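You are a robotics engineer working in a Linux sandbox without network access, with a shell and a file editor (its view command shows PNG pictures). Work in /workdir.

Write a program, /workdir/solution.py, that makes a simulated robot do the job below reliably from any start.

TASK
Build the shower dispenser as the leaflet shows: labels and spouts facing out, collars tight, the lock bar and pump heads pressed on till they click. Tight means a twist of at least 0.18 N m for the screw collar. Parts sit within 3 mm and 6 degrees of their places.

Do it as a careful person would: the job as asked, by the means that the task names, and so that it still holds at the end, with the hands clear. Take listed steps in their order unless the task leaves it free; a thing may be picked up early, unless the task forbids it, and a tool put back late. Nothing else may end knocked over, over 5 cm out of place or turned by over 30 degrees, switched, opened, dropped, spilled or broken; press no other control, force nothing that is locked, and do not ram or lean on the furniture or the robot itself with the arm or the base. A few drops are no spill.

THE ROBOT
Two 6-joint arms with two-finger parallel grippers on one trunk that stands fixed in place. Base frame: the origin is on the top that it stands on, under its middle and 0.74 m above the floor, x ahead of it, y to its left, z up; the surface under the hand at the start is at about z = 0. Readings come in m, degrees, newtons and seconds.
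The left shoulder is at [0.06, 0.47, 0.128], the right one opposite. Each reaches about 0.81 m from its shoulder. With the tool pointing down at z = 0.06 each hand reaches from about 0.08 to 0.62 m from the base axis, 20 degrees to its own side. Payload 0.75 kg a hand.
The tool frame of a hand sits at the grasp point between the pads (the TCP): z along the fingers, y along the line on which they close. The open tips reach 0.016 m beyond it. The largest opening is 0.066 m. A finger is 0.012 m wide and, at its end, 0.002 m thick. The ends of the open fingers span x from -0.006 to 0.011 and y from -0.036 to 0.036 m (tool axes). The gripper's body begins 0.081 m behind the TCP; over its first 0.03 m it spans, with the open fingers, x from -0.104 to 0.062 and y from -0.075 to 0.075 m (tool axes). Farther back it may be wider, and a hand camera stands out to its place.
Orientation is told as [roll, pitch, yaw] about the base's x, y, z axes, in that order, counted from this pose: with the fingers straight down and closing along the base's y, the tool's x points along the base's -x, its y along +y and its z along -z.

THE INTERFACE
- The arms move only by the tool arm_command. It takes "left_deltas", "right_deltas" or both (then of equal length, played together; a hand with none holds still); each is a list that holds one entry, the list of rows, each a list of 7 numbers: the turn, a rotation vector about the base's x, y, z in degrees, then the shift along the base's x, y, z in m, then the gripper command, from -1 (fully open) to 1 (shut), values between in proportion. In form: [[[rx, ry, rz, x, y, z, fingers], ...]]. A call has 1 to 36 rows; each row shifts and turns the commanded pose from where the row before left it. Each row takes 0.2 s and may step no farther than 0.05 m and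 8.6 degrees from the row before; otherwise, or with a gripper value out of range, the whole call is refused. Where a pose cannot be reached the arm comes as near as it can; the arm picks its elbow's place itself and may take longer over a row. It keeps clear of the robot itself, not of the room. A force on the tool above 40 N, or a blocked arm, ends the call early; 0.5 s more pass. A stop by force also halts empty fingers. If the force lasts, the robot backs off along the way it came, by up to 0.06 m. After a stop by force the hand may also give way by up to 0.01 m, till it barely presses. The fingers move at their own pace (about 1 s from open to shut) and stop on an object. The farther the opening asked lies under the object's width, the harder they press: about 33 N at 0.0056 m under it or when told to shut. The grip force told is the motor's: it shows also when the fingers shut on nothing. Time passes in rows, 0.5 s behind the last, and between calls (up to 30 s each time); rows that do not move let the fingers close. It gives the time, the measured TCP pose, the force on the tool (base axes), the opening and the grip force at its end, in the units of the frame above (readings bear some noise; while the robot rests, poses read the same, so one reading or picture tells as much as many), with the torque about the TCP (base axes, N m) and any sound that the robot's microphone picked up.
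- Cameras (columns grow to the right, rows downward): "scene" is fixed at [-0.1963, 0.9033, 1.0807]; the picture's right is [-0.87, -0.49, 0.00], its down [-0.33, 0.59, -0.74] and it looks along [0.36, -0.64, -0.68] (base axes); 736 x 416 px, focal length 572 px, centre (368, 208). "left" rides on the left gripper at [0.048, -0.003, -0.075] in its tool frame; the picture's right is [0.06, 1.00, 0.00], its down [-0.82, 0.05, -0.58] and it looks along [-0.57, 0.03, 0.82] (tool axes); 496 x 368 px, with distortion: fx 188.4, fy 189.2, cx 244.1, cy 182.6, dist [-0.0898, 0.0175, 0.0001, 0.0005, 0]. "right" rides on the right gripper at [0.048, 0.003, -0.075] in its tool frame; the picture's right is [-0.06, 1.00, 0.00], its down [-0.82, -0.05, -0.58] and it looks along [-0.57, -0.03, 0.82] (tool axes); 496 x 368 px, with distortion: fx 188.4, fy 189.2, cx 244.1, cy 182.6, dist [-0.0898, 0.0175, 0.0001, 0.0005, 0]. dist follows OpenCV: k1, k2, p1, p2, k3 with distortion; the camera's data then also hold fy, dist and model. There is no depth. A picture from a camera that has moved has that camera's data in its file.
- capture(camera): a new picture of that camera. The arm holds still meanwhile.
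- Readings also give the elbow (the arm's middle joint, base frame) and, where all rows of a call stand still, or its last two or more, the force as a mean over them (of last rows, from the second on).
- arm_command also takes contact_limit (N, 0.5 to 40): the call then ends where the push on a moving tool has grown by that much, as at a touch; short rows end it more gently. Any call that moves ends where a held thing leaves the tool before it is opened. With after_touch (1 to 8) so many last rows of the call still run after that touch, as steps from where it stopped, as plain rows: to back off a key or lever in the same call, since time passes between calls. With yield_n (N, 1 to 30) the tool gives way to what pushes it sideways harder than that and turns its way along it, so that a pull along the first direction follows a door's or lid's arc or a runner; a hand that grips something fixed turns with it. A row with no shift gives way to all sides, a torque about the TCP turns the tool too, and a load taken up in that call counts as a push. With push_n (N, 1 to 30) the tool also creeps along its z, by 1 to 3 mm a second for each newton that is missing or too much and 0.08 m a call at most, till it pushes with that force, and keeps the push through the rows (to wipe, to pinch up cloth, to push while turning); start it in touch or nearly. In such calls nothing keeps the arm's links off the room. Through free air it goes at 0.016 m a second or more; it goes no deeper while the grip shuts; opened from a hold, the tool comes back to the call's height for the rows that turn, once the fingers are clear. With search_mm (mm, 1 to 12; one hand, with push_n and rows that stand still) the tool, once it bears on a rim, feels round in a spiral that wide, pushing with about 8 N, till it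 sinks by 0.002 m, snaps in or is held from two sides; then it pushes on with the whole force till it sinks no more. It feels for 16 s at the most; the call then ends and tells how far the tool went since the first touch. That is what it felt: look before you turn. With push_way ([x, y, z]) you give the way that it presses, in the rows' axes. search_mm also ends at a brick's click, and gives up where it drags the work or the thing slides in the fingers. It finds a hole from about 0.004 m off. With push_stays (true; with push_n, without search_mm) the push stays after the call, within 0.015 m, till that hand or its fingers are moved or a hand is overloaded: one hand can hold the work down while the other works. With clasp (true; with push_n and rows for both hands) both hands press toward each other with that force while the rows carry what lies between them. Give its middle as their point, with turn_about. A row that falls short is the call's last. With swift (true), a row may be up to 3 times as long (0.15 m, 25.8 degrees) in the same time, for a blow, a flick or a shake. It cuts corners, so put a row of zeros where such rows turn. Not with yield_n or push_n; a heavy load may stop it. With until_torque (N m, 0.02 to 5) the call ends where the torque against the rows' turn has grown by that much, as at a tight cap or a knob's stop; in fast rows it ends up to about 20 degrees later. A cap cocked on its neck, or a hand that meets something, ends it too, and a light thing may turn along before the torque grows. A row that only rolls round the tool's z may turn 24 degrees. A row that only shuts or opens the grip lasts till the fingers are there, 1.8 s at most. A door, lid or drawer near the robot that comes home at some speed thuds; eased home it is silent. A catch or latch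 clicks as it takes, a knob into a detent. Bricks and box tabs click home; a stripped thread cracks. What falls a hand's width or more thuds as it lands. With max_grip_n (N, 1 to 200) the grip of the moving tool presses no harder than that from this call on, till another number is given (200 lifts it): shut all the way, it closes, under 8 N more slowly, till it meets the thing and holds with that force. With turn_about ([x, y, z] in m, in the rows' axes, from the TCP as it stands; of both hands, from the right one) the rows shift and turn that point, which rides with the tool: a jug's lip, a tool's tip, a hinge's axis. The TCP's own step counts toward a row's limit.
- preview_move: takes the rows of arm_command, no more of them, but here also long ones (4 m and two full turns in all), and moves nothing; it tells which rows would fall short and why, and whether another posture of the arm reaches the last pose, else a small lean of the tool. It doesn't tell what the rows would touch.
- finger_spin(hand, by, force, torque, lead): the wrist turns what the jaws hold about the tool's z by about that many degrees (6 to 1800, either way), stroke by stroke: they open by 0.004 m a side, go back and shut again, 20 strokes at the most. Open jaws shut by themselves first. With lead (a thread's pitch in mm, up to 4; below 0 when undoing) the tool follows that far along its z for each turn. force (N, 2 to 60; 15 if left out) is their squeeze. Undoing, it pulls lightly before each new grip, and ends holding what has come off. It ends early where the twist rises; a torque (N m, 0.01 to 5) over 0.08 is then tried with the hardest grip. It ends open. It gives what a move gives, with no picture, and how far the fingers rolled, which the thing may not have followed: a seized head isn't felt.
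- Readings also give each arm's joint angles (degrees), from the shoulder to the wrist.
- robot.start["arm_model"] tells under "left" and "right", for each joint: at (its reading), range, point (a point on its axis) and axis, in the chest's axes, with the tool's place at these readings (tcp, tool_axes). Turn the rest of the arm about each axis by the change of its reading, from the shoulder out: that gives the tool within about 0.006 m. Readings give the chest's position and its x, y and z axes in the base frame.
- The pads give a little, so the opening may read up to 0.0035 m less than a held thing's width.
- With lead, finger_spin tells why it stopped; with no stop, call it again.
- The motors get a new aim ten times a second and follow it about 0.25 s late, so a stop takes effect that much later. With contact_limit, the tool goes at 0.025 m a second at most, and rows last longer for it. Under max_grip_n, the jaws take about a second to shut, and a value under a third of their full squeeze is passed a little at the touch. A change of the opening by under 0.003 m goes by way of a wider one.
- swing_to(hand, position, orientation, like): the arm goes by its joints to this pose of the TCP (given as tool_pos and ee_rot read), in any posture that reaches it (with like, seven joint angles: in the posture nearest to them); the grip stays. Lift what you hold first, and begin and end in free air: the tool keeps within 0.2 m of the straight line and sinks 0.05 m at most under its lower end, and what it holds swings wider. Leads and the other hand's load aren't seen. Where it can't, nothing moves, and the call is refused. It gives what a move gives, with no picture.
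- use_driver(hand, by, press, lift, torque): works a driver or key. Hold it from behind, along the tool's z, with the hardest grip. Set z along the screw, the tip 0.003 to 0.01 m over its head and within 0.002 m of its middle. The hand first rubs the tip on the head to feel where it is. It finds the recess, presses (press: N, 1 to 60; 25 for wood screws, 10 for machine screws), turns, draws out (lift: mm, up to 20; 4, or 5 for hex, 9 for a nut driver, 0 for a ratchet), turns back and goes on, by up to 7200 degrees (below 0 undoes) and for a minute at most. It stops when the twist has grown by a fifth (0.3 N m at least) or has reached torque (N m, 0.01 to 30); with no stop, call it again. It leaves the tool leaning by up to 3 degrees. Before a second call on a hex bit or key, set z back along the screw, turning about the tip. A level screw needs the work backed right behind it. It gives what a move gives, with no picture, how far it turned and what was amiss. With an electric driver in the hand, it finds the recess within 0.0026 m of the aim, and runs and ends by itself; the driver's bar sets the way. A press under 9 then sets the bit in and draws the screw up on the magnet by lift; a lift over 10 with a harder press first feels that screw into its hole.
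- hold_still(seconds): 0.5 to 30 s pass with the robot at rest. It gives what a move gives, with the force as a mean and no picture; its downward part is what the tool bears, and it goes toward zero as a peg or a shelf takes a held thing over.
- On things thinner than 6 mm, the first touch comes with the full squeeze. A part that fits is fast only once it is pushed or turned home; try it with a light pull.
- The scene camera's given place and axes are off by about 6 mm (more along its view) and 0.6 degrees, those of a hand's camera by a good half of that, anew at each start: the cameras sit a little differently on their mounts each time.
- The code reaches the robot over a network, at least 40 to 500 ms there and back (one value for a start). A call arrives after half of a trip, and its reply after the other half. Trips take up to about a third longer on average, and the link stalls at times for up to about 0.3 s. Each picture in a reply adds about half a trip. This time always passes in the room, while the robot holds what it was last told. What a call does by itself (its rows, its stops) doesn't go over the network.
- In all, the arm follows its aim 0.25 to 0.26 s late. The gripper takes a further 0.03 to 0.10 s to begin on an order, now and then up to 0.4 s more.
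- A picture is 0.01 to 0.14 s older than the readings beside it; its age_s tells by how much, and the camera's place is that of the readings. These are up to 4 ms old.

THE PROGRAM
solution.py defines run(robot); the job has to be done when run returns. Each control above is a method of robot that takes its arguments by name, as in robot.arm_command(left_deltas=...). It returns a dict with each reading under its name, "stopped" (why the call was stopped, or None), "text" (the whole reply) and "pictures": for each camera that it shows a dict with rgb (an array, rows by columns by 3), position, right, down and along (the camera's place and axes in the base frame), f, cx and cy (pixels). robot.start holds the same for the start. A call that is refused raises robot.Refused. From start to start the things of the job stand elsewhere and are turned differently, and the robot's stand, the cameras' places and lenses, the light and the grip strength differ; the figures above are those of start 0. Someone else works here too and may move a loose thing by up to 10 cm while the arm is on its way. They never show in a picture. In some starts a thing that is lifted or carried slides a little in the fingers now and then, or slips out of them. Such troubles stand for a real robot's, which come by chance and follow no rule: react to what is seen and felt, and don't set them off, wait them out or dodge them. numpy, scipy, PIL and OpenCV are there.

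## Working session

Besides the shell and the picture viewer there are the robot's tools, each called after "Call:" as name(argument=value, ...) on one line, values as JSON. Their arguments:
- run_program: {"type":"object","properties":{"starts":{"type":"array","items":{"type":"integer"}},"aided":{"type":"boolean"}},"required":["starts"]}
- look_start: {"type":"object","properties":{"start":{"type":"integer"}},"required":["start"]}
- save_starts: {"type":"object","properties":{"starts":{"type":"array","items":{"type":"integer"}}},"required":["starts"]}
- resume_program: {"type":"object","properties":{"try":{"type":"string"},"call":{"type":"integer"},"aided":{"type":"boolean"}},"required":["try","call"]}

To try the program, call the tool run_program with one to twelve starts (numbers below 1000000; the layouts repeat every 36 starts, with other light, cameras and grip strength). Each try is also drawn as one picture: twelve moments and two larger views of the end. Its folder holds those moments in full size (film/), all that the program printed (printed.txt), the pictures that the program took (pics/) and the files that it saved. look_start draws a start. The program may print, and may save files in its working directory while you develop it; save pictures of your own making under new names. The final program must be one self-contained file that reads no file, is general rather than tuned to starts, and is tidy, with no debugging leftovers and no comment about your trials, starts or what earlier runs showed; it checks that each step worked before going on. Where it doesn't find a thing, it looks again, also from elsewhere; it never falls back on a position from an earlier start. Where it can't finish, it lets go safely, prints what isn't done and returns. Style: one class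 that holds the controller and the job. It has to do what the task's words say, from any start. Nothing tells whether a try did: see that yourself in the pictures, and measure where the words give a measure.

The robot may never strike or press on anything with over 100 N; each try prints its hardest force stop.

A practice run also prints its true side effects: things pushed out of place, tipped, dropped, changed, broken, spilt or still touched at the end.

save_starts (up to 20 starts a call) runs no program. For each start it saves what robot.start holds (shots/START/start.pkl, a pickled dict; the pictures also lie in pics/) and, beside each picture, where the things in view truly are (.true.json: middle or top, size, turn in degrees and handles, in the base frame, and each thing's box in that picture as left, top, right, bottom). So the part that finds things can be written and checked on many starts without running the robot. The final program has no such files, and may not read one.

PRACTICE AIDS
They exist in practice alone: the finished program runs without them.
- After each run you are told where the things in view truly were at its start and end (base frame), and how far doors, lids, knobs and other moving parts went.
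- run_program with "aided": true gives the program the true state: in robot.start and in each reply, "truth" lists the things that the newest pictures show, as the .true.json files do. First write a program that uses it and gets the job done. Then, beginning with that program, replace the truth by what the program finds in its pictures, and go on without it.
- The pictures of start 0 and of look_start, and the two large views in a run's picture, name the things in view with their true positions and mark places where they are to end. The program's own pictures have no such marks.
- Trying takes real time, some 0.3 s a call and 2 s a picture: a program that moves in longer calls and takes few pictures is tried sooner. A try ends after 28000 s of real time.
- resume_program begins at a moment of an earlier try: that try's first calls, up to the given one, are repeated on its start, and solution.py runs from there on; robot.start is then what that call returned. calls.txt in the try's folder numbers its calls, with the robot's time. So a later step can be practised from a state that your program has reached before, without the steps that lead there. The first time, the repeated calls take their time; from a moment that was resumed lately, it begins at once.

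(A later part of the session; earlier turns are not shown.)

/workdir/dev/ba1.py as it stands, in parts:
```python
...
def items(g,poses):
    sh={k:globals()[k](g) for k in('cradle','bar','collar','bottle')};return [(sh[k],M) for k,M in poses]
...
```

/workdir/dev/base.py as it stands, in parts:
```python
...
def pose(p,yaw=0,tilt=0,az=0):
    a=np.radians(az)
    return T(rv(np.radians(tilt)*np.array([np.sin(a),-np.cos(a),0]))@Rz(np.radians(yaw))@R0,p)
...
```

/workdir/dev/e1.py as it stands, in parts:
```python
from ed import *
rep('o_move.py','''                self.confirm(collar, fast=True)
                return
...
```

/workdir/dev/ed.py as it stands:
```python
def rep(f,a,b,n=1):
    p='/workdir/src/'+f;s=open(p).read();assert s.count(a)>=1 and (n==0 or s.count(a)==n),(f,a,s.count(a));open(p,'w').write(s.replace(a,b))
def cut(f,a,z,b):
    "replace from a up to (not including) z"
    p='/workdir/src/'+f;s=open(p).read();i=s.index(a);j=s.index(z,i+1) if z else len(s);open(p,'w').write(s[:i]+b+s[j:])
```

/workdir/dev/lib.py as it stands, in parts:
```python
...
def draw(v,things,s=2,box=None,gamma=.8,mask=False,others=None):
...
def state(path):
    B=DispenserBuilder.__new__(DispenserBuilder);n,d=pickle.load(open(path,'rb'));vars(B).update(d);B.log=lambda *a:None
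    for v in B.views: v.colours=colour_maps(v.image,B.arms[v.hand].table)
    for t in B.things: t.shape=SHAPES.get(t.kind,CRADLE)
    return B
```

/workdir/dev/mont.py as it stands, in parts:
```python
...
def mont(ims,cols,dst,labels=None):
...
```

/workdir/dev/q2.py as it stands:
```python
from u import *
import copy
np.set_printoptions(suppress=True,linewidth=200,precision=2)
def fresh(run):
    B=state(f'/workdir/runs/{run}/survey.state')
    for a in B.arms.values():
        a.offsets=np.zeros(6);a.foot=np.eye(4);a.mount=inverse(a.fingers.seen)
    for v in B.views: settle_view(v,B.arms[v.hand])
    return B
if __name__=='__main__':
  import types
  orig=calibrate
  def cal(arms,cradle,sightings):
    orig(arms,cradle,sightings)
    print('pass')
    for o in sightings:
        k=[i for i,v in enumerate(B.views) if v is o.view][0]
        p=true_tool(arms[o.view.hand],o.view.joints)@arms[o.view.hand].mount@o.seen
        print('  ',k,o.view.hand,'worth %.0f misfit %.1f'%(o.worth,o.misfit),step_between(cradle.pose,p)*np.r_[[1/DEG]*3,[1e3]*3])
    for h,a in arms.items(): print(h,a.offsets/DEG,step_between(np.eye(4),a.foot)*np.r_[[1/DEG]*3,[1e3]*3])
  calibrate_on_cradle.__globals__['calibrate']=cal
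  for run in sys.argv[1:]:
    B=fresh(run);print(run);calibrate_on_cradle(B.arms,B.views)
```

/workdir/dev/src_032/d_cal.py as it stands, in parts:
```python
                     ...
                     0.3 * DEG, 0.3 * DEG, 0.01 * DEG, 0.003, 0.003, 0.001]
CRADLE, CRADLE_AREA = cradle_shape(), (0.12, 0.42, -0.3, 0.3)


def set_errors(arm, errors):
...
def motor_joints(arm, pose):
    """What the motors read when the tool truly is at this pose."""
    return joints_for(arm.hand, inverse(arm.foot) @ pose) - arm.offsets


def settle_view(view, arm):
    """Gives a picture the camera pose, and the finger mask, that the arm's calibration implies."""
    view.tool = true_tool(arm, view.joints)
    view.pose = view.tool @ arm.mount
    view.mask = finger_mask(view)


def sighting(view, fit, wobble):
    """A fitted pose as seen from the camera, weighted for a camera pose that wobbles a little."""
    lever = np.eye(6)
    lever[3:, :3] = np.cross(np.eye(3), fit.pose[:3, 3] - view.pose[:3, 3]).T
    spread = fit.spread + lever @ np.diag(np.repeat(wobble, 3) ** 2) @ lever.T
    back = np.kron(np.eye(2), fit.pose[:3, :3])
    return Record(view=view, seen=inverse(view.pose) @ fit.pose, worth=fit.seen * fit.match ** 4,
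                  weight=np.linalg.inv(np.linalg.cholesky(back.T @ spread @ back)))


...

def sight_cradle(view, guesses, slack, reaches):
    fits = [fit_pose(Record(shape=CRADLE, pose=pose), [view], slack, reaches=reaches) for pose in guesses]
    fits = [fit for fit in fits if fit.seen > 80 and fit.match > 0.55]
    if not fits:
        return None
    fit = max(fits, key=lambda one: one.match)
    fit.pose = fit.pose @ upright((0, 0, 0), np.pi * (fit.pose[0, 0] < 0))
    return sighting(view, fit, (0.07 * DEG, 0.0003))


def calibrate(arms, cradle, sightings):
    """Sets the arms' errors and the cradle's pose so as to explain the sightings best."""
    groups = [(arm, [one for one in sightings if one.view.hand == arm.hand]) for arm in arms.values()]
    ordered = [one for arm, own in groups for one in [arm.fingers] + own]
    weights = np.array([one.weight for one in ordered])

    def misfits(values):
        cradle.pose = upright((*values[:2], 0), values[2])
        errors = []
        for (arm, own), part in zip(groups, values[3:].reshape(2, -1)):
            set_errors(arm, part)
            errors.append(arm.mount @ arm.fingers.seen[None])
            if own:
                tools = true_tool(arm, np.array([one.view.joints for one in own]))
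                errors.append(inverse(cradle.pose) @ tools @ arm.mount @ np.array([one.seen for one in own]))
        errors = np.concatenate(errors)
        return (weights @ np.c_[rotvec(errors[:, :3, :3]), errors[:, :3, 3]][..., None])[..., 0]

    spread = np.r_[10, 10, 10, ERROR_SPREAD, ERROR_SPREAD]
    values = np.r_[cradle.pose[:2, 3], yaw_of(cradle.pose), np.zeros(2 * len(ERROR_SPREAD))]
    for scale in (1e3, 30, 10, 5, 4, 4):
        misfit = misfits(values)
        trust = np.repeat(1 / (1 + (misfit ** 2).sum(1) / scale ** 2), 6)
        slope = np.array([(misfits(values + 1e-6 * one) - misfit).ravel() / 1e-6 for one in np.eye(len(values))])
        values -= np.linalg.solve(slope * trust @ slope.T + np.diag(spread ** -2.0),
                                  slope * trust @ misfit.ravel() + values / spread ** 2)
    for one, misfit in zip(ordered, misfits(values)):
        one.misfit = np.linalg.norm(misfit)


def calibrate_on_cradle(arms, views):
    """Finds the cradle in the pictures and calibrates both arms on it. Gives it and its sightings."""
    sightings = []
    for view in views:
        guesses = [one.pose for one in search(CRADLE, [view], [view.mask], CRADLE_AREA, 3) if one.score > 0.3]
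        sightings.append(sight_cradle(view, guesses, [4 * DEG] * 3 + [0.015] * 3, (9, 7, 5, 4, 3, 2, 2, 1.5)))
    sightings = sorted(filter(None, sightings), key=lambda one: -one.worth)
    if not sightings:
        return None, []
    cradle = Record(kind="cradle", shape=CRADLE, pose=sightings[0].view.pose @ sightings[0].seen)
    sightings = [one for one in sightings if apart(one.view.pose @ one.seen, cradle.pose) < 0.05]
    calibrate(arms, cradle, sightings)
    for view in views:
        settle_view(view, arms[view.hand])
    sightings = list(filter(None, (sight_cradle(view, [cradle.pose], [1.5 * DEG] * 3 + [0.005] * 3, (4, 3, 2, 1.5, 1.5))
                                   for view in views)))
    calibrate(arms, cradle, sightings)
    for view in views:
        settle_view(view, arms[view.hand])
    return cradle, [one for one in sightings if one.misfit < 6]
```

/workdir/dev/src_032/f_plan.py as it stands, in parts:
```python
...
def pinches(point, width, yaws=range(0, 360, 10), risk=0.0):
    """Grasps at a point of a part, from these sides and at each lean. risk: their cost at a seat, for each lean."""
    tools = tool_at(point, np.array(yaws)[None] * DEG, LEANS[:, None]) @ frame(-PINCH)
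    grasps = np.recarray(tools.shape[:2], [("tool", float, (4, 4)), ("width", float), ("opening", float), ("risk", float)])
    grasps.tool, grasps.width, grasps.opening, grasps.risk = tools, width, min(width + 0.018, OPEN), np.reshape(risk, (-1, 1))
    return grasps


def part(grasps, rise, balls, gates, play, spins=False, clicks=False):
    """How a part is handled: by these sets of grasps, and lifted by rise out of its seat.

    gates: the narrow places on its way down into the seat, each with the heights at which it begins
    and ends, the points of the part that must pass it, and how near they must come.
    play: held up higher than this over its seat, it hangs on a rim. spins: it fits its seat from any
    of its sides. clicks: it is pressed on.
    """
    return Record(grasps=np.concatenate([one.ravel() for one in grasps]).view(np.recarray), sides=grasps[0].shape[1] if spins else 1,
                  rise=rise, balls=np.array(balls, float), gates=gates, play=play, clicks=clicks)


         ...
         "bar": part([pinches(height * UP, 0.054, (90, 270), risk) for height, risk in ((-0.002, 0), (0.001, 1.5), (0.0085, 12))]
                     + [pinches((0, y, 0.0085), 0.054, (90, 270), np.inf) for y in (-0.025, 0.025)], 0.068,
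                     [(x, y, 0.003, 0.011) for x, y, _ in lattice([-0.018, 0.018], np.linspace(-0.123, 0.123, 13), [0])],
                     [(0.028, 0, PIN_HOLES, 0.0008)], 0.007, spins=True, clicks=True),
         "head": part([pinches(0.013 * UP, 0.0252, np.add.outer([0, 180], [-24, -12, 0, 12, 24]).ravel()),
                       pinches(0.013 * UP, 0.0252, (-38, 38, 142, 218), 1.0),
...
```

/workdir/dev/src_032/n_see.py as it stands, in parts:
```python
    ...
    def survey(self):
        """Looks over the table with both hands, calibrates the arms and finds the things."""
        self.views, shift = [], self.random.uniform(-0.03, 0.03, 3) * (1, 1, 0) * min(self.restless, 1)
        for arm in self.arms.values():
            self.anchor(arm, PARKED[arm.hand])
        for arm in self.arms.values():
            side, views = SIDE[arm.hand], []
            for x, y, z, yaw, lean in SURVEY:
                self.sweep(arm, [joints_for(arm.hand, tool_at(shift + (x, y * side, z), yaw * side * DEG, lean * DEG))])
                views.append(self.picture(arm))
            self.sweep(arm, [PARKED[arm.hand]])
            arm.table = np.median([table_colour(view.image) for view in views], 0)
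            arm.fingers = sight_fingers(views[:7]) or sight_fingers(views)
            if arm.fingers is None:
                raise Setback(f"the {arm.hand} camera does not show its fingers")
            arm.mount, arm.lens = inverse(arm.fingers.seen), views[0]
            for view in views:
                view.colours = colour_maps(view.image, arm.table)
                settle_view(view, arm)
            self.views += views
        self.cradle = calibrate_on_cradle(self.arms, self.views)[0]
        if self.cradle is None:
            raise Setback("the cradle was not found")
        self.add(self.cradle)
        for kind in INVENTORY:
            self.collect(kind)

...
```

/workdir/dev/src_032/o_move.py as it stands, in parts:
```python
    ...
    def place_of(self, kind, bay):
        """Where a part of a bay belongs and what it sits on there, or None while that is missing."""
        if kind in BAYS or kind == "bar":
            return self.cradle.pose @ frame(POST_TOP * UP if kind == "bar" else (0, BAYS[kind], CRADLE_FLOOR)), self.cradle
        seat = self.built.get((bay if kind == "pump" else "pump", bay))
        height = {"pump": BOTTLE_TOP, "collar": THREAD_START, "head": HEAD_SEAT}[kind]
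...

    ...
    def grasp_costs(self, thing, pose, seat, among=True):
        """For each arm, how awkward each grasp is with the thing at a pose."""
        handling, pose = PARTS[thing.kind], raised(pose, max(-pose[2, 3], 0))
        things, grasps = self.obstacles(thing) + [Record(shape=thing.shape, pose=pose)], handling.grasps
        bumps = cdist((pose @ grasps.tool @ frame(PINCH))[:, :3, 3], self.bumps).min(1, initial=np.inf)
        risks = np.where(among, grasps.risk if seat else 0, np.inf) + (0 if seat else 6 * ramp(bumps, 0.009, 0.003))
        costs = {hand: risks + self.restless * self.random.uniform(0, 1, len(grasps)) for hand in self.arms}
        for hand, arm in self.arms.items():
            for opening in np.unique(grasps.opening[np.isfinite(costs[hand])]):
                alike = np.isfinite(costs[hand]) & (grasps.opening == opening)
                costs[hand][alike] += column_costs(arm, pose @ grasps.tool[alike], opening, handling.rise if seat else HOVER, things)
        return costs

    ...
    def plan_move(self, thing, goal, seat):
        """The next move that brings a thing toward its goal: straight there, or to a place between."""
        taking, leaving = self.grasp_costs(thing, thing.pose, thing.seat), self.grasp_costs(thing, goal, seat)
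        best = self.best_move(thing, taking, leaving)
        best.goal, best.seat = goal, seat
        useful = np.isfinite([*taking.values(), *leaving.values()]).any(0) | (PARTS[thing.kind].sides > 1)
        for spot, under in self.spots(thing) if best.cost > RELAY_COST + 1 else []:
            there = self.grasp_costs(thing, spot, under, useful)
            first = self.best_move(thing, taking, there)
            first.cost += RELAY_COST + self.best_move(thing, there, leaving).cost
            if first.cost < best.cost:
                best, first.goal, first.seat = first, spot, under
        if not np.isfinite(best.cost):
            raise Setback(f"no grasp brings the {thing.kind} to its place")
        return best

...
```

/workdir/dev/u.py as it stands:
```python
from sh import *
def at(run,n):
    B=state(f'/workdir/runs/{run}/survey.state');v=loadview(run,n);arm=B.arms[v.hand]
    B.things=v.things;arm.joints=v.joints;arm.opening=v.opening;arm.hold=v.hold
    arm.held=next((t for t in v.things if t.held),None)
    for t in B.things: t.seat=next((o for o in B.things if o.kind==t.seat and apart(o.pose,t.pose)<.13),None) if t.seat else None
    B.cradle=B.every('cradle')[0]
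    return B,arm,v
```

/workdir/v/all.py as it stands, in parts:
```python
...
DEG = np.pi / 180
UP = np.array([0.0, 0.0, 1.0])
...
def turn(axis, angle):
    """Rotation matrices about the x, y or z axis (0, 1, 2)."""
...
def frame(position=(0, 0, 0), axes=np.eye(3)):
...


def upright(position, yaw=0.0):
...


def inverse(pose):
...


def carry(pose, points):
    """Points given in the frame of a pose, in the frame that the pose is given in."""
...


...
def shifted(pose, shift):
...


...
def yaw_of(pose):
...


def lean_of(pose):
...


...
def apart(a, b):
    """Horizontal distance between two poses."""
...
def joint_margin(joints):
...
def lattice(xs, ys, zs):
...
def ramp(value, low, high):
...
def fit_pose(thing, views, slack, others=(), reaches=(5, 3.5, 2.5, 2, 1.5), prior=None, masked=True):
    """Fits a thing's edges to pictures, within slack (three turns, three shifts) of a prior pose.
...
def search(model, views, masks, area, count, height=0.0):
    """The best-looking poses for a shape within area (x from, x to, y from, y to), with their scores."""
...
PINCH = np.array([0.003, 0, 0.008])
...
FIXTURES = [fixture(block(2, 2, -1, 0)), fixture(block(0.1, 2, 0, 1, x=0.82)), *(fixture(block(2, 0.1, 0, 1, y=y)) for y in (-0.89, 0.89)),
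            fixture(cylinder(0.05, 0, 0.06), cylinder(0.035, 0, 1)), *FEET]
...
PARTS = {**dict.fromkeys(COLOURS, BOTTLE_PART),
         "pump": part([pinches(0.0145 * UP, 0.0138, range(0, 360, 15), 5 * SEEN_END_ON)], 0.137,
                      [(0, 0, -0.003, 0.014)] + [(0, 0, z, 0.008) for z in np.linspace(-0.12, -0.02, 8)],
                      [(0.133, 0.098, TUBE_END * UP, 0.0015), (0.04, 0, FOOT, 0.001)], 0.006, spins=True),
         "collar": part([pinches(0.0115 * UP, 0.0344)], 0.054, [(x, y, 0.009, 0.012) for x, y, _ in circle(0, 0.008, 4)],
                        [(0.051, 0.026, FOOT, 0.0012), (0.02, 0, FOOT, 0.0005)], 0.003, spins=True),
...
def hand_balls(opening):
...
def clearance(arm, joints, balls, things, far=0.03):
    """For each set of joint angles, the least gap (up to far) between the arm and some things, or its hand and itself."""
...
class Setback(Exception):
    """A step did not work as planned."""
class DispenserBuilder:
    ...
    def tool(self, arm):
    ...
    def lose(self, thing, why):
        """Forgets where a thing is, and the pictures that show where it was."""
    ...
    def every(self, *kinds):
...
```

```bash
cd /workdir/dev; cat > e.py <<'E'
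from ed import *
cut('d_cal.py','def sight_cradle(','def calibrate(arms','''def sight_cradle(view, guesses):
    """Where the cradle is, seen from a picture's camera: the best fit near some guesses, trusted as far as it matches."""
    def refit(pose, reaches):
        return fit_pose(Record(shape=CRADLE, pose=pose), [view], [3 * DEG] * 3 + [0.012] * 3, reaches=reaches)

    fits = [refit(pose, reaches) for pose in guesses for reaches in ((4, 3, 2, 1.5, 1.5), (9, 7, 5, 4, 3, 2, 2, 1.5))]
    fit = max((fit for fit in fits if fit.seen > 80), key=lambda fit: fit.match, default=None)
    if fit is None or fit.match < 0.55:
        return None
    fit.pose = fit.pose @ upright((0, 0, 0), np.pi * (fit.pose[0, 0] < 0))
    fit.spread *= 1 + 200 * ramp(fit.match, SHARP_MATCH, 0.6) ** 2
    return sighting(view, fit, (0.07 * DEG, 0.0003))


''')
cut('d_cal.py','def calibrate_on_cradle(',None,'''def calibrate_on_cradle(arms, views):
    """Finds the cradle in the pictures and calibrates both arms on it. Gives it, once each arm's sightings agree."""
    sightings = [sight_cradle(view, [one.pose for one in search(CRADLE, [view], [view.mask], CRADLE_AREA, 3) if one.score > 0.3])
                 for view in views]
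    best = max(filter(None, sightings), key=lambda one: one.worth, default=None)
    if best is None:
        return None
    cradle = Record(kind="cradle", shape=CRADLE, pose=best.view.pose @ best.seen)
    for attempt in range(5):
        sightings = [one for one in sightings if one and apart(one.view.pose @ one.seen, cradle.pose) < 0.05]
        calibrate(arms, cradle, sightings)
        for view in views:
            settle_view(view, arms[view.hand])
        sharp = [one for one in sightings if one.match > SHARP_MATCH and one.misfit < 4]
        if attempt and all(sum(one.view.hand == hand for one in sharp) >= 5 for hand in arms):
            return cradle
        guesses = shifted(cradle.pose, lattice(*[[0, -0.008, 0.008] if attempt else [0]] * 2, [0]))
        sightings = [next((one for one in sharp if one.view is view), None) or sight_cradle(view, guesses) for view in views]
    return None
''')
rep('d_cal.py','seen=inverse(view.pose) @ fit.pose, worth','seen=inverse(view.pose) @ fit.pose, match=fit.match, worth')
rep('d_cal.py','(0.12, 0.42, -0.3, 0.3)\n','(0.12, 0.42, -0.3, 0.3)\nSHARP_MATCH = 0.8\n')
rep('n_see.py','calibrate_on_cradle(self.arms, self.views)[0]','calibrate_on_cradle(self.arms, self.views)')
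E
python3 e.py; cat > q3.py <<'E'
from q2 import *
orig=calibrate
def cal(arms,cradle,sightings):
    orig(arms,cradle,sightings);N.append('/'.join(str(sum(o.match>.8 and o.misfit<4 and o.view.hand==h for o in sightings)) for h in arms))
calibrate_on_cradle.__globals__['calibrate']=cal
for run in sys.argv[1:]:
  try:
    A=state(f'/workdir/runs/{run}/survey.state');B=fresh(run);t=time.time();N=[]
    c=calibrate_on_cradle(B.arms,B.views)
    d=[np.linalg.norm((inverse(A.cradle.pose)@a.pose)[:3,3]-(inverse(c.pose)@b.pose)[:3,3])*1e3 for a,b in zip(A.views,B.views)]
    print(run,N,'%.1f %.1f %.2f'%(*c.pose[:2,3]*1e3,yaw_of(c.pose)/DEG),'old %.1f %.1f'%tuple(A.cradle.pose[:2,3]*1e3),'dmax %.1f'%max(d),'%.0fs'%(time.time()-t),flush=True)
  except Exception as e: print(run,'ERR',repr(e)[:80])
E
R=$(ls ../runs/*/survey.state | sed 's/..\/runs\///;s/\/survey.state//' | tail -56); echo $R | tr ' ' '\n' | xargs -P2 -n28 python3 q3.py | sort
```

```text
023_start0 ['5/4', '9/8'] 249.2 148.5 -0.11 old 249.4 148.8 dmax 1.0 16s
023_start11 ['8/6', '10/10'] 305.1 -1.0 0.15 old 305.2 -1.6 dmax 1.0 17s
023_start2 ['5/5', '9/9'] 251.1 -48.6 0.28 old 251.1 -48.7 dmax 0.6 17s
023_start22 ['5/4', '9/9'] 303.7 102.6 0.38 old 303.8 102.7 dmax 0.3 13s
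023_start4 ['5/4', '6/9'] 250.8 -149.1 0.05 old 250.6 -148.9 dmax 1.3 14s
023_start5 ['5/7', '9/9'] 254.2 -149.9 0.11 old 254.2 -150.1 dmax 0.5 13s
023_start6 ['3/5', '9/8'] 300.9 99.1 -0.57 old 300.7 99.1 dmax 0.4 16s
023_start7 ['3/3', '6/10'] 302.4 -46.6 0.48 old 302.2 -46.6 dmax 0.9 19s
025_start1 ['6/5', '8/9'] 301.5 -98.8 0.14 old 301.6 -98.9 dmax 0.7 17s
025_start10 ['7/2', '10/10'] 302.5 -2.9 -0.66 old 302.6 -2.9 dmax 0.5 17s
025_start12 ['4/3', '9/9'] 307.6 102.5 0.18 old 307.5 102.6 dmax 0.3 16s
025_start3 ['5/1', '9/9'] 251.4 52.9 0.19 old 251.6 52.6 dmax 0.8 16s
025_start5 ['5/7', '9/9'] 254.0 -149.9 0.14 old 254.0 -150.0 dmax 0.3 15s
025_start7 ['5/3', '6/10'] 302.1 -46.4 0.50 old 302.0 -46.7 dmax 1.1 18s
025_start8 ['2/7', '8/9'] 250.4 -50.9 0.27 old 250.2 -50.9 dmax 0.9 19s
025_start9 ['4/7', '7/9'] 298.5 -99.4 0.12 old 298.5 -99.4 dmax 1.1 18s
027_start10 ['7/3', '10/10'] 302.6 -2.9 -0.67 old 302.7 -3.2 dmax 0.7 18s
027_start12 ['5/4', '9/9'] 307.4 102.1 0.16 old 307.5 102.3 dmax 0.6 17s
027_start14 ['5/4', '9/10'] 294.4 -51.0 -0.32 old 294.5 -51.1 dmax 0.4 18s
027_start15 ['3/5', '8/10'] 293.1 -101.6 -0.46 old 293.1 -101.7 dmax 0.7 19s
027_start16 ['5/3', '11/10'] 297.6 0.4 0.67 old 297.6 0.4 dmax 0.1 15s
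027_start17 ['5/5', '9/8'] 293.1 101.6 0.21 old 293.0 101.5 dmax 0.2 15s
027_start18 ['7/2', '9/9'] 299.0 0.2 0.26 old 298.9 0.0 dmax 0.4 16s
027_start7 ['3/4', '6/10'] 302.0 -46.1 0.56 old 302.3 -46.0 dmax 0.8 18s
028_start10 ['6/3', '9/9'] 302.7 -2.7 -0.64 old 302.7 -2.8 dmax 0.7 18s
028_start12 ['5/2', '9/9'] 307.3 102.3 0.17 old 307.3 102.4 dmax 0.5 16s
028_start15 ['6/6', '8/10'] 293.1 -101.5 -0.42 old 293.2 -101.8 dmax 0.9 21s
028_start18 ['6/2', '9/9'] 299.1 0.2 0.27 old 299.2 0.4 dmax 0.6 18s
028_start19 ['5/5', '9/9'] 252.5 -46.4 0.43 old 252.5 -46.2 dmax 0.5 20s
028_start20 ['3/6', '9/10'] 301.1 2.5 0.23 old 301.1 2.5 dmax 0.4 19s
028_start23 ['0/5', '4/9', '5/9'] 247.7 -148.4 -0.05 old 247.6 -148.6 dmax 1.0 18s
028_start29 ['8/6', '10/8'] 295.2 99.8 0.25 old 295.4 99.7 dmax 1.3 13s
030_start20 ['6/7', '9/10'] 300.8 2.3 0.19 old 300.8 2.3 dmax 0.3 16s
030_start21 ['6/5', '10/9'] 249.8 49.0 0.22 old 249.8 49.1 dmax 0.3 16s
030_start23 ERR AttributeError("'NoneType' object has no attribute 'pose'")
030_start24 ['4/4', '10/9'] 303.6 100.5 0.26 old 303.5 100.3 dmax 0.3 16s
030_start25 ['4/4', '9/9'] 253.2 48.7 -0.31 old 253.4 48.6 dmax 1.6 17s
030_start26 ['6/4', '9/8'] 291.5 102.5 0.16 old 291.9 102.5 dmax 1.5 15s
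030_start27 ['5/7', '9/9'] 304.6 -100.7 0.31 old 304.6 -100.8 dmax 0.5 18s
030_start28 ['3/4', '9/11'] 298.1 1.8 -0.33 old 298.0 1.7 dmax 1.3 17s
031_start21 ['7/4', '10/9'] 249.9 49.4 0.23 old 249.8 49.1 dmax 0.8 19s
031_start23 ERR AttributeError("'NoneType' object has no attribute 'pose'")
031_start30 ['5/4', '10/9'] 296.2 100.5 -0.00 old 296.4 100.7 dmax 0.7 16s
031_start31 ['8/4', '10/9'] 249.9 0.6 0.01 old 249.9 0.4 dmax 0.4 19s
031_start32 ['4/3', '10/9'] 300.2 -3.5 -0.25 old 300.2 -3.4 dmax 0.3 17s
031_start33 ['5/3', '10/10'] 299.8 0.8 0.16 old 299.7 0.8 dmax 0.2 15s
031_start34 ['8/6', '10/10'] 296.0 1.7 0.42 old 296.0 1.7 dmax 0.1 17s
031_start35 ['7/6', '10/10'] 306.9 1.7 0.26 old 307.0 1.9 dmax 0.4 19s
032_start21 ['7/4', '10/9'] 249.6 49.1 0.22 old 249.7 48.9 dmax 1.1 16s
032_start23 ERR AttributeError("'NoneType' object has no attribute 'pose'")
032_start30 ['6/3', '10/9'] 296.2 100.4 -0.00 old 296.4 100.7 dmax 1.1 18s
032_start31 ['7/3', '10/9'] 249.7 0.6 -0.01 old 249.5 0.3 dmax 0.9 20s
032_start32 ['4/3', '10/9'] 300.1 -3.3 -0.22 old 300.0 -3.3 dmax 0.6 19s
032_start33 ['5/1', '10/10'] 299.4 0.6 0.14 old 296.2 0.8 dmax 7.6 19s
032_start34 ['6/8', '10/10'] 296.0 1.5 0.39 old 296.1 1.5 dmax 0.2 20s
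032_start35 ['7/3', '10/10'] 307.0 1.9 0.28 old 307.1 2.0 dmax 1.0 18s
```

```bash
cd /workdir/dev; cat > q4.py <<'E'
from q2 import *
orig=calibrate
def cal(arms,cradle,sightings):
    orig(arms,cradle,sightings);print(' '.join('%d:%d/%.1f'%([i for i,v in enumerate(B.views) if v is o.view][0],o.match*100,o.misfit) for o in sightings))
calibrate_on_cradle.__globals__['calibrate']=cal
for run in sys.argv[1:]:
    B=fresh(run);c=calibrate_on_cradle(B.arms,B.views);print(run,c is not None)
A=state(f'/workdir/runs/{run}/survey.state')
mont([draw(v,[A.cradle],.8,None,.8) for v in A.views[:12]],4,'/workdir/v/a.png',[str(i) for i in range(12)])
E
python3 q4.py 030_start23 032_start23
```

```text
2:73/1.0 3:87/0.5 5:57/0.5 14:93/0.7 15:95/0.4 16:99/1.3 17:95/1.3 19:72/4.8 20:96/1.6 22:79/7.7 23:96/1.3
0:60/0.1 1:65/0.2 2:76/0.3 3:87/2.0 4:83/0.8 5:89/0.9 6:78/0.4 9:95/1.0 14:93/0.8 15:95/0.5 16:99/1.0 17:95/1.3 19:92/0.6 20:96/1.5 21:96/0.6 22:97/1.5 23:96/1.6
0:63/0.2 1:67/0.4 2:79/3.2 3:87/1.9 4:83/0.9 5:89/1.1 6:79/0.4 9:95/1.2 14:93/0.8 15:95/0.5 16:99/1.0 17:95/1.3 19:92/0.6 20:96/1.5 21:96/0.6 22:97/1.5 23:96/1.6
0:62/0.2 1:66/0.3 2:79/3.5 3:87/1.9 4:83/0.9 5:89/1.2 6:79/0.4 9:95/1.3 14:93/0.8 15:95/0.5 16:99/1.0 17:95/1.3 19:92/0.6 20:96/1.5 21:96/0.6 22:97/1.5 23:96/1.6
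0:62/0.2 1:65/0.2 2:78/2.7 3:87/1.9 4:83/0.8 5:89/1.1 6:79/0.4 9:95/1.2 14:93/0.8 15:95/0.5 16:99/1.0 17:95/1.3 19:92/0.6 20:96/1.5 21:96/0.6 22:97/1.5 23:96/1.6
030_start23 False
2:63/1.3 3:83/0.8 4:73/0.7 5:65/0.9 14:93/1.0 15:95/0.5 16:73/7.9 19:89/0.9 20:96/1.0 21:61/1.3 22:79/7.7 23:71/2.0
0:59/0.2 1:57/0.1 2:76/0.2 3:83/2.3 4:83/0.8 5:90/1.0 6:76/0.5 9:98/0.9 14:93/1.2 15:95/0.6 16:99/1.1 17:96/1.5 19:89/0.4 20:96/1.4 21:97/0.7 22:96/1.5 23:97/1.6
0:61/0.1 1:58/0.1 2:79/1.6 3:83/2.2 4:83/1.0 5:90/1.0 6:75/0.5 9:98/1.0 14:93/1.2 15:95/0.6 16:99/1.1 17:96/1.5 19:89/0.4 20:96/1.4 21:97/0.7 22:96/1.5 23:97/1.6
0:60/0.2 1:59/0.1 2:77/0.5 3:83/2.3 4:83/0.8 5:90/1.0 6:76/0.5 9:98/0.9 14:93/1.2 15:95/0.6 16:99/1.1 17:96/1.5 19:89/0.4 20:96/1.4 21:97/0.7 22:96/1.5 23:97/1.6
0:61/0.2 1:58/0.2 2:77/1.6 3:83/2.3 4:83/0.8 5:90/1.1 6:76/0.5 9:98/1.0 14:93/1.2 15:95/0.6 16:99/1.1 17:96/1.5 19:89/0.4 20:96/1.4 21:97/0.7 22:96/1.5 23:97/1.6
032_start23 False
```

View /workdir/v/a.png

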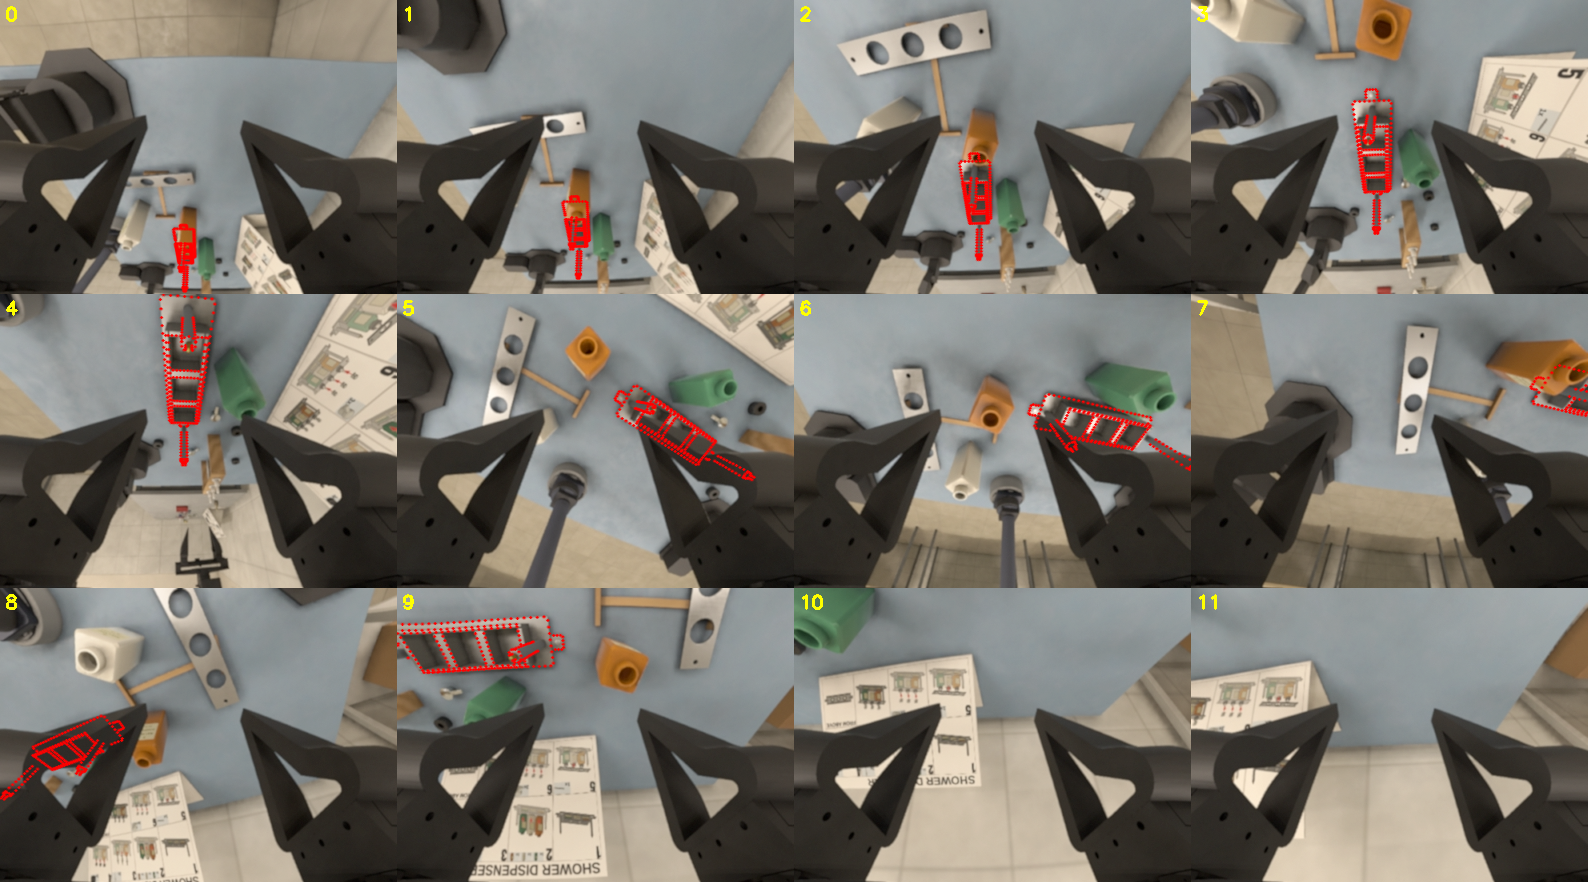

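```bash
cd /workdir/dev; cat > e.py <<'E'
from ed import *
rep('d_cal.py','for one in sharp) >= 5 for hand','for one in sharp) >= 7 - attempt for hand')
E
python3 e.py; echo 030_start23 032_start23 028_start23 031_start23 032_start33 023_start4 | tr ' ' '\n' | xargs -P2 -n3 python3 q3.py | sort
cat > q5.py <<'E'
from u import *
for run in sys.argv[1:]:
    B=state(f'/workdir/runs/{run}/end.state');B.restless=0
    bar=B.every('bar')[0];rest=B.every('rest')[0]
    print(run,bar.pose,(inverse(rest.pose)@bar.pose),sep='\n')
    g=PARTS['bar'].grasps
    for h,arm in B.arms.items():
        tools=bar.pose@g.tool
        heights=np.r_[0,.012,.026,.04]
        J=motor_joints(arm,frame(tools[:,None,:3,3]+heights[:,None]*UP,tools[:,None,:3,:3]))
        m=joint_margin(J).min(1)
        for k in range(len(g)):
            if m[k]>3*DEG and abs(np.arcsin(-g.tool[k][2,0])/DEG)<25:
                print(h,k,carry(g.tool[k],PINCH)*1e3,round(np.arcsin(-g.tool[k][2,0])/DEG),'m%.0f'%(m[k]/DEG),'table',clearance(arm,J[k],hand_balls(.066),FIXTURES)*1e3,'bar',clearance(arm,J[k],hand_balls(.066),[bar])*1e3,'rest',clearance(arm,J[k],hand_balls(.066),[t for t in B.things if t is not bar])*1e3)
E
python3 q5.py 032_start31 | grep -v ^right | head -64; grep -n "def bar_shape" -A32 ../src/b_shape.py
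```

```text
023_start4 ['5/4', '6/9'] 250.8 -149.1 0.05 old 250.6 -148.9 dmax 1.3 14s
028_start23 ['0/5', '4/9', '5/9'] 247.7 -148.4 -0.05 old 247.6 -148.6 dmax 1.0 16s
030_start23 ['1/6', '4/9', '4/9', '4/9'] 247.5 -148.3 -0.04 old 247.2 -148.3 dmax 1.1 22s
031_start23 ['1/6', '4/9', '4/9', '4/9'] 247.5 -148.3 -0.03 old 247.5 -148.4 dmax 1.3 22s
032_start23 ['1/4', '4/9', '4/9', '4/9'] 247.6 -148.5 -0.07 old 247.3 -148.1 dmax 1.0 24s
032_start33 ['5/1', '10/10'] 299.4 0.6 0.14 old 296.2 0.8 dmax 7.6 13s
032_start31
[[ 0.14  0.99  0.05  0.15]
 [-0.94  0.15 -0.3   0.19]
 [-0.3  -0.    0.95  0.01]
 [ 0.    0.    0.    1.  ]]
[[-0.13 -0.99 -0.04  0.04]
 [ 0.94 -0.14  0.3   0.23]
 [-0.3  -0.    0.95  0.01]
 [ 0.    0.    0.    1.  ]]
left 0 [ 0.  0. -2.] 0 m48 table [-12.44  -0.44  13.56  27.56] bar [ 6.    2.37  8.1  21.44] rest [-7.34 -6.75 -3.15  1.37]
left 1 [ 0.  0. -2.] 0 m48 table [-12.45  -0.45  13.55  27.55] bar [ 6.    2.37  8.1  21.44] rest [ 1.8   7.95 21.25 30.  ]
left 2 [ 0.  0. -2.] 10 m49 table [-13.26  -1.26  12.74  26.74] bar [ 6.    2.37  7.23 20.58] rest [-3.73 -0.35  3.33 11.07]
left 3 [ 0.  0. -2.] 10 m46 table [-13.27  -1.27  12.73  26.73] bar [ 6.    2.37  7.23 20.58] rest [ 1.65  7.84 20.68 27.05]
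left 4 [ 0.  0. -2.] 20 m48 table [-13.85  -1.85  12.15  26.15] bar [ 6.    2.37  6.62 19.96] rest [ 1.82  9.21 22.41 29.93]
left 5 [ 0.  0. -2.] 20 m43 table [-13.85  -1.85  12.15  26.15] bar [ 6.    2.37  6.62 19.96] rest [-1.42  2.36  9.79 13.02]
left 14 [ 0.  0. -2.] -10 m46 table [-13.03  -1.03  12.97  26.97] bar [ 6.    2.37  7.49 20.83] rest [2.23 3.83 3.99 7.52]
left 15 [ 0.  0. -2.] -10 m49 table [-13.02  -1.02  12.98  26.98] bar [ 6.    2.37  7.49 20.83] rest [ 1.57  8.54 22.13 30.  ]
left 16 [ 0.  0. -2.] -20 m43 table [-13.37  -1.37  12.63  26.63] bar [ 6.    2.37  7.13 20.47] rest [-4.69 -1.16  6.24  9.25]
left 17 [ 0.  0. -2.] -20 m48 table [-13.37  -1.37  12.63  26.63] bar [ 6.    2.37  7.13 20.47] rest [ 1.31  9.52 22.22 30.  ]
left 20 [0. 0. 1.] 0 m47 table [-9.59  2.41 16.41 30.  ] bar [ 6.    2.37 11.1  24.44] rest [-8.24 -6.92 -3.54  2.09]
left 21 [0. 0. 1.] 0 m47 table [-9.59  2.41 16.41 30.  ] bar [ 6.    2.37 11.1  24.44] rest [ 1.94 10.28 23.94 30.  ]
left 22 [0. 0. 1.] 10 m48 table [-10.4   1.6  15.6  29.6] bar [ 6.    2.37 10.23 23.58] rest [-3.76 -0.74  3.99 12.46]
left 23 [0. 0. 1.] 10 m45 table [-10.41   1.59  15.59  29.59] bar [ 6.    2.37 10.23 23.58] rest [ 2.34  9.95 23.33 26.63]
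left 24 [0. 0. 1.] 20 m48 table [-10.99   1.01  15.01  29.01] bar [ 6.    2.37  9.62 22.96] rest [ 1.62 11.75 23.56 30.  ]
left 25 [0. 0. 1.] 20 m43 table [-11.   1.  15.  29.] bar [ 6.    2.37  9.62 22.96] rest [-1.44  3.04 11.09 12.47]
left 34 [0. 0. 1.] -10 m45 table [-10.17   1.83  15.83  29.83] bar [ 6.    2.37 10.49 23.83] rest [3.05 3.05 3.57 7.22]
left 35 [0. 0. 1.] -10 m48 table [-10.16   1.84  15.84  29.84] bar [ 6.    2.37 10.49 23.83] rest [ 1.58 11.02 24.85 30.  ]
left 36 [0. 0. 1.] -20 m43 table [-10.51   1.49  15.49  29.49] bar [ 6.    2.37 10.13 23.47] rest [-4.85 -0.55  7.52  8.62]
left 37 [0. 0. 1.] -20 m48 table [-10.51   1.49  15.49  29.49] bar [ 6.    2.37 10.13 23.47] rest [ 1.23 12.11 24.7  30.  ]
left 40 [0.  0.  8.5] 0 m46 table [-2.44  9.56 23.56 30.  ] bar [ 6.    6.17 18.6  30.  ] rest [-10.22  -6.61  -3.3    4.83]
left 41 [0.  0.  8.5] 0 m46 table [-2.44  9.56 23.56 30.  ] bar [ 6.    6.17 18.6  30.  ] rest [ 5.28 16.97 30.   30.  ]
left 42 [0.  0.  8.5] 10 m47 table [-3.26  8.74 22.74 30.  ] bar [ 6.    5.42 17.73 30.  ] rest [-3.02 -0.6   6.54 16.52]
left 43 [0.  0.  8.5] 10 m44 table [-3.26  8.74 22.74 30.  ] bar [ 6.    5.42 17.73 30.  ] rest [ 5.24 16.41 25.56 26.13]
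left 44 [0.  0.  8.5] 20 m46 table [-3.84  8.16 22.16 30.  ] bar [ 6.    4.92 17.12 30.  ] rest [ 6.74 18.6  26.33 30.  ]
left 45 [0.  0.  8.5] 20 m41 table [-3.85  8.15 22.15 30.  ] bar [ 6.    4.92 17.12 30.  ] rest [-0.62  5.48 11.09 11.2 ]
left 54 [0.  0.  8.5] -10 m44 table [-3.02  8.98 22.98 30.  ] bar [ 6.    5.64 17.99 30.  ] rest [1.1  1.1  3.49 6.73]
left 55 [0.  0.  8.5] -10 m47 table [-3.01  8.99 22.99 30.  ] bar [ 6.    5.64 17.99 30.  ] rest [ 5.95 17.89 30.   30.  ]
left 56 [0.  0.  8.5] -20 m41 table [-3.36  8.64 22.64 30.  ] bar [ 6.    5.33 17.63 30.  ] rest [-4.32  1.76  7.02  7.1 ]
left 57 [0.  0.  8.5] -20 m47 table [-3.36  8.64 22.64 30.  ] bar [ 6.    5.33 17.63 30.  ] rest [ 7.09 18.29 30.   30.  ]
left 60 [  0.  -25.    8.5] 0 m46 table [-2.41  9.59 23.59 30.  ] bar [ 6.    6.17 18.6  30.  ] rest [-2.85  0.54  3.52 10.48]
left 61 [  0.  -25.    8.5] 0 m46 table [-2.41  9.59 23.59 30.  ] bar [ 6.    6.17 18.6  30.  ] rest [26.47 30.   30.   30.  ]
left 62 [  0.  -25.    8.5] 10 m46 table [-3.23  8.77 22.77 30.  ] bar [ 6.    5.42 17.73 30.  ] rest [14.82 17.57 22.54 30.  ]
left 63 [  0.  -25.    8.5] 10 m45 table [-3.24  8.76 22.76 30.  ] bar [ 6.    5.42 17.73 30.  ] rest [26.55 30.   30.   30.  ]
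left 64 [  0.  -25.    8.5] 20 m45 table [-3.82  8.18 22.18 30.  ] bar [ 6.    4.92 17.12 30.  ] rest [26.19 30.   30.   30.  ]
left 65 [  0.  -25.    8.5] 20 m42 table [-3.82  8.18 22.18 30.  ] bar [ 6.    4.92 17.12 30.  ] rest [17.99 22.46 29.77 30.  ]
left 74 [  0.  -25.    8.5] -10 m45 table [-2.99  9.01 23.01 30.  ] bar [ 6.    5.64 17.99 30.  ] rest [-5.34 -5.34 -2.47  0.61]
left 75 [  0.  -25.    8.5] -10 m46 table [-2.99  9.01 23.01 30.  ] bar [ 6.    5.64 17.99 30.  ] rest [25.65 30.   30.   30.  ]
left 76 [  0.  -25.    8.5] -20 m43 table [-3.34  8.66 22.66 30.  ] bar [ 6.    5.33 17.63 30.  ] rest [3.63 3.63 3.63 4.43]
left 77 [  0.  -25.    8.5] -20 m45 table [-3.34  8.66 22.66 30.  ] bar [ 6.    5.33 17.63 30.  ] rest [25. 30. 30. 30.]
left 80 [ 0.  25.   8.5] 0 m46 table [-2.46  9.54 23.54 30.  ] bar [ 6.    6.17 18.6  30.  ] rest [-0.71  2.48  5.53 12.18]
left 81 [ 0.  25.   8.5] 0 m46 table [-2.46  9.54 23.54 30.  ] bar [ 6.    6.17 18.6  30.  ] rest [ 5.26 16.96 19.3  20.13]
left 82 [ 0.  25.   8.5] 10 m47 table [-3.28  8.72 22.72 30.  ] bar [ 6.    5.42 17.73 30.  ] rest [-10.47  -7.43   1.04  12.17]
left 83 [ 0.  25.   8.5] 10 m43 table [-3.29  8.71 22.71 30.  ] bar [ 6.    5.42 17.73 30.  ] rest [3.37 4.44 4.51 5.09]
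left 84 [ 0.  25.   8.5] 20 m48 table [-3.87  8.13 22.13 30.  ] bar [ 6.    4.92 17.12 30.  ] rest [-3.22  1.95 11.24 22.43]
left 85 [ 0.  25.   8.5] 20 m40 table [-3.87  8.13 22.13 30.  ] bar [ 6.    4.92 17.12 30.  ] rest [-10.99  -3.46  -3.41  -3.12]
left 94 [ 0.  25.   8.5] -10 m43 table [-3.04  8.96 22.96 30.  ] bar [ 6.    5.64 17.99 30.  ] rest [-0.56  0.58  0.65  1.1 ]
left 95 [ 0.  25.   8.5] -10 m47 table [-3.04  8.96 22.96 30.  ] bar [ 6.    5.64 17.99 30.  ] rest [ 4.88 16.43 30.   30.  ]
left 96 [ 0.  25.   8.5] -20 m40 table [-3.39  8.61 22.61 30.  ] bar [ 6.    5.33 17.63 30.  ] rest [-11.87  -6.15  -6.15  -6.15]
left 97 [ 0.  25.   8.5] -20 m48 table [-3.39  8.61 22.61 30.  ] bar [ 6.    5.33 17.63 30.  ] rest [ 4.73 16.14 30.   30.  ]
167:def bar_shape():
168-    """Origin: the middle of its underside."""
169-    edges = [rectangle(0.027, 0.132, z, 5, 20) for z in (0.0005, BAR_THICKNESS)]
170-    edges += [ring(z, 0.0195, 16, y=k * BAY_PITCH) for k in (-1, 0, 1) for z in (BAR_THICKNESS,)]
171-    edges += [ring(BAR_THICKNESS, 0.0038, 6, y=k * POST_Y) for k in (-1, 1)]
172-    solids = [block(0.00375, 0.132, 0, BAR_THICKNESS, x=k * 0.02325) for k in (-1, 1)]
173-    solids += [block(0.027, half, 0, BAR_THICKNESS, y=k * y) for k in (-1, 1) for half, y in ((0.0145, 0.034), (0.0143, 0.1018))]
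174-    probes = [(np.r_[lattice([-0.018, 0.018], [-0.122, -0.1, -0.034, 0.034, 0.1, 0.122], [0.005]),
175-                     lattice([-0.023, 0.023], [-0.068, 0, 0.068], [0.005])], "plain", 1),
176-              (np.r_[lattice([-0.04, 0.04], np.linspace(-0.12, 0.12, 5), [0.003]),
177-                     lattice([-0.015, 0.015], [-0.146, 0.146], [0.003])], "not plain", 0.8),
178-              (lattice([-0.008, 0.008], [-0.068, 0, 0.068], [0.005]), "not plain", 0.4)]
179-    return shape(edges, solids, probes, [(circle(0.005, 0.023, 8), "plain", 1), (circle(0.005, 0.008, 4), "not plain", 1)], np.pi, 60, 0.004, 500)
180-
181-
182-def rest_shape():
183-    """The low wooden trestle on the table. Origin: under the middle of one end, as the bar may cover the other."""
184-    middle, ends = REST_LENGTH / 2, (0, REST_LENGTH)
185-    edges = [rectangle(0.0055, 0.09, 0.01, 0, 10, 0, middle)] + [rectangle(0.035, 0.004, REST_TOP, 6, 1, 0, y) for y in ends]
186-    solids = [block(0.0055, 0.1, 0, 0.01, y=middle)] + [block(0.035, 0.004, 0, REST_TOP, y=y) for y in ends]
187-    probes = [(lattice([0], middle + np.linspace(-0.09, 0.09, 7), [0.008]), "wood", 1),
188-              (lattice([-0.028, -0.015, 0.015, 0.028], ends, [0.01]), "wood", 1),
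189-              (lattice([-0.022, 0.022], middle + np.array([-0.12, -0.07, 0, 0.07, 0.12]), [0.008]), "not wood", 1)]
190-    return shape(edges, solids, probes, [(circle(0.01, 0, 1), "wood", 1)], 2 * np.pi, 120, 0.004, 300)
191-
192-
193-def leaflet_shape():
194-    """A tent card that faces along -x."""
195-    foot, top, half = np.array([-0.0964, 0, 0.005]), np.array([0.053, 0, 0.262]), np.array([0, 0.21, 0])
196-    edges = [line(foot - half, foot + half, 30, (-1, 0, 0), 1), line(top - half, top + half, 10, (1, 0, 1), 1)]
197-    edges += [line(foot + k * half, top + k * half, 20, (0, k, 0), 1) for k in (-1, 1)]
198-    solids = [block((0.096 - x) / 2, 0.21, 0, z, x=(0.096 + x) / 2)
199-              for (x, _, _), (_, _, z) in zip(between(foot, top, 8) - (0.004, 0, 0), between(foot, top, 8) + 0.012 * UP)]
```

```bash
cd /workdir/dev; cat > e.py <<'E'
from ed import *
rep('f_plan.py','def part(grasps','''def canted(grasps, edge, angle):
    """The same grasps tipped about an edge of the part, so that the other finger reaches deeper: for a part that lies aslant."""
    grasps.tool = frame(edge, turn(1, -np.sign(edge[0]) * angle)) @ frame(-np.array(edge)) @ grasps.tool
    return grasps


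def part(grasps''')
rep('f_plan.py','''for y in (-0.025, 0.025)], 0.068,
''','''for y in (-0.025, 0.025)]
                     + [canted(pinches((0, y, 0.0093), 0.054, (90, 270), np.inf), (x, 0, 0.003), angle * DEG)
                        for x, y, angle in lattice([-0.027, 0.027], [-0.025, 0, 0.025], [6, 12])], 0.068,
''')
rep('o_move.py','''        risks = np.where(among, grasps.risk if seat else 0, np.inf) + (0 if seat else 6 * ramp(bumps, 0.009, 0.003))
''','''        cants = np.abs(grasps.tool[:, 2, 1])
        risks = np.where(among, grasps.risk if seat else 10 * cants + 6 * ramp(bumps, 0.009, 0.003), np.inf)
''')
rep('o_move.py','''        useful = np.isfinite([*taking.values(), *leaving.values()]).any(0) | (PARTS[thing.kind].sides > 1)
''','''        sides = PARTS[thing.kind].sides
        useful = np.isfinite([*taking.values(), *leaving.values()]).any(0).reshape(-1, sides).any(1).repeat(sides)
''')
rep('o_move.py','''raise Setback(f"no grasp brings the {thing.kind} to its place")''','''self.lose(thing, f"no grasp brings the {thing.kind} to its place")''')
E
python3 e.py; cat > q5.py <<'E'
from u import *
for run in sys.argv[1:]:
    B=state(f'/workdir/runs/{run}/end.state');B.restless=0
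    bar=B.every('bar')[0];p0=bar.pose
    for roll in (0,-6,-3,4,8):
        e=np.array([.027*np.sign(-p0[2,0]),0,0])
        bar.pose=p0@frame(e,turn(1,np.sign(e[0])*roll*DEG))@frame(-e);t=time.time()
        try:
            m=B.plan_move(bar,*B.place_of('bar','bar'))
            print(run,'lean %.0f'%(lean_of(bar.pose)/DEG),m.arm.hand,'%.1f'%m.cost,carry(m.take.tool,PINCH)*1e3,'cant %.0f'%(np.arcsin(m.take.tool[2,1])/DEG),'lean %.0f'%(np.arcsin(-m.take.tool[2,0])/DEG),m.goal[:3,3]*1e3,'%.0fs'%(time.time()-t))
        except Setback as e: print(run,roll,e);B.things.append(bar)
E
python3 q5.py 032_start31 032_start32
```

```text
032_start31 lean 18 left 7.2 [ -0.51 -25.     6.44] cant 6 lean -0 [179.93 304.47  13.44] 5s
032_start31 lean 12 left 7.0 [ -0.51 -25.     6.44] cant -6 lean 0 [179.93 304.47  13.44] 7s
032_start31 lean 15 left 7.1 [-0.51 25.    6.44] cant -6 lean 0 [179.93 304.47  13.44] 7s
032_start31 lean 22 left 10.0 [-0.72 25.    3.55] cant -12 lean 0 [179.93 304.47  13.44] 4s
032_start31 8 no grasp brings the bar to its place
032_start32 lean 20 left 7.6 [ -0.51 -25.     6.44] cant 6 lean -0 [230.47 301.12  13.56] 6s
032_start32 lean 14 left 7.4 [ -0.51 -25.     6.44] cant 6 lean -0 [230.47 301.12  13.56] 5s
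032_start32 lean 17 left 7.5 [ -0.51 -25.     6.44] cant 6 lean -0 [230.47 301.12  13.56] 7s
032_start32 lean 24 left 10.4 [ -0.72 -25.     3.55] cant 12 lean -0 [230.47 301.12  13.56] 6s
032_start32 8 no grasp brings the bar to its place
```

```bash
cd /workdir/dev; sed -i 's/(0, y, 0.0093)/(0, y, 0.0097)/' ../src/f_plan.py; python3 q5.py 032_start31; grep -n "MOVE bar\|SETBACK\|add bar" ../runs/032_start35/log.txt | cut -c1-150
```

```text
032_start31 lean 18 left 7.1 [ -0.55 -25.     6.84] cant 6 lean -0 [179.93 304.47  13.44] 6s
032_start31 lean 12 left 7.0 [-0.55  0.    6.84] cant -6 lean 0 [179.93 304.47  13.44] 9s
032_start31 lean 15 left 7.0 [-0.55 25.    6.84] cant -6 lean 0 [179.93 304.47  13.44] 7s
032_start31 lean 22 left 7.2 [ -0.55 -25.     6.84] cant 6 lean -0 [179.93 304.47  13.44] 5s
032_start31 lean 26 left 10.1 [ -0.8  -25.     3.94] cant 12 lean -0 [179.93 304.47  13.44] 4s
10:60 add bar [437.5 476.3   0.3] -6 0 m0.96/444 T [0.433, 0.473, 0.003] y-97 t0 z0.0
244:714 MOVE bar left 4.6 l-0 y90 z8.5 l-0 y90 z8.5 RELAY [235.  306.1  13.6] t 1197
246:719 SETBACK the bar is not where it was 1220.5
248:725 add bar [413.4 523.1  -0.9] -6 0 m0.98/109 T [0.41, 0.521, 0.003] y-97 t0 z0.0
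249:725 MOVE bar left 4.9 l-0 y90 z8.5 l-0 y90 z8.5 RELAY [245.9 322.1  13.6] t 1229
258:751 MOVE bar left 1.7 l-10 y90 z-2.0 l-10 y90 z-2.0  t 1278
265:763 SETBACK the bar slipped out of the fingers 1296.3
267:768 add bar [249.  310.9   5.3] 1 5 m0.78/120 T [0.246, 0.314, 0.017] y91 t0 z0.014
268:768 MOVE bar left 5.2 l-0 y90 z8.5 l-0 y90 z8.5 RELAY [256.9 338.2  13.6] t 1303
277:796 MOVE bar left 2.1 l-10 y270 z-2.0 l-10 y90 z-2.0  t 1364
```

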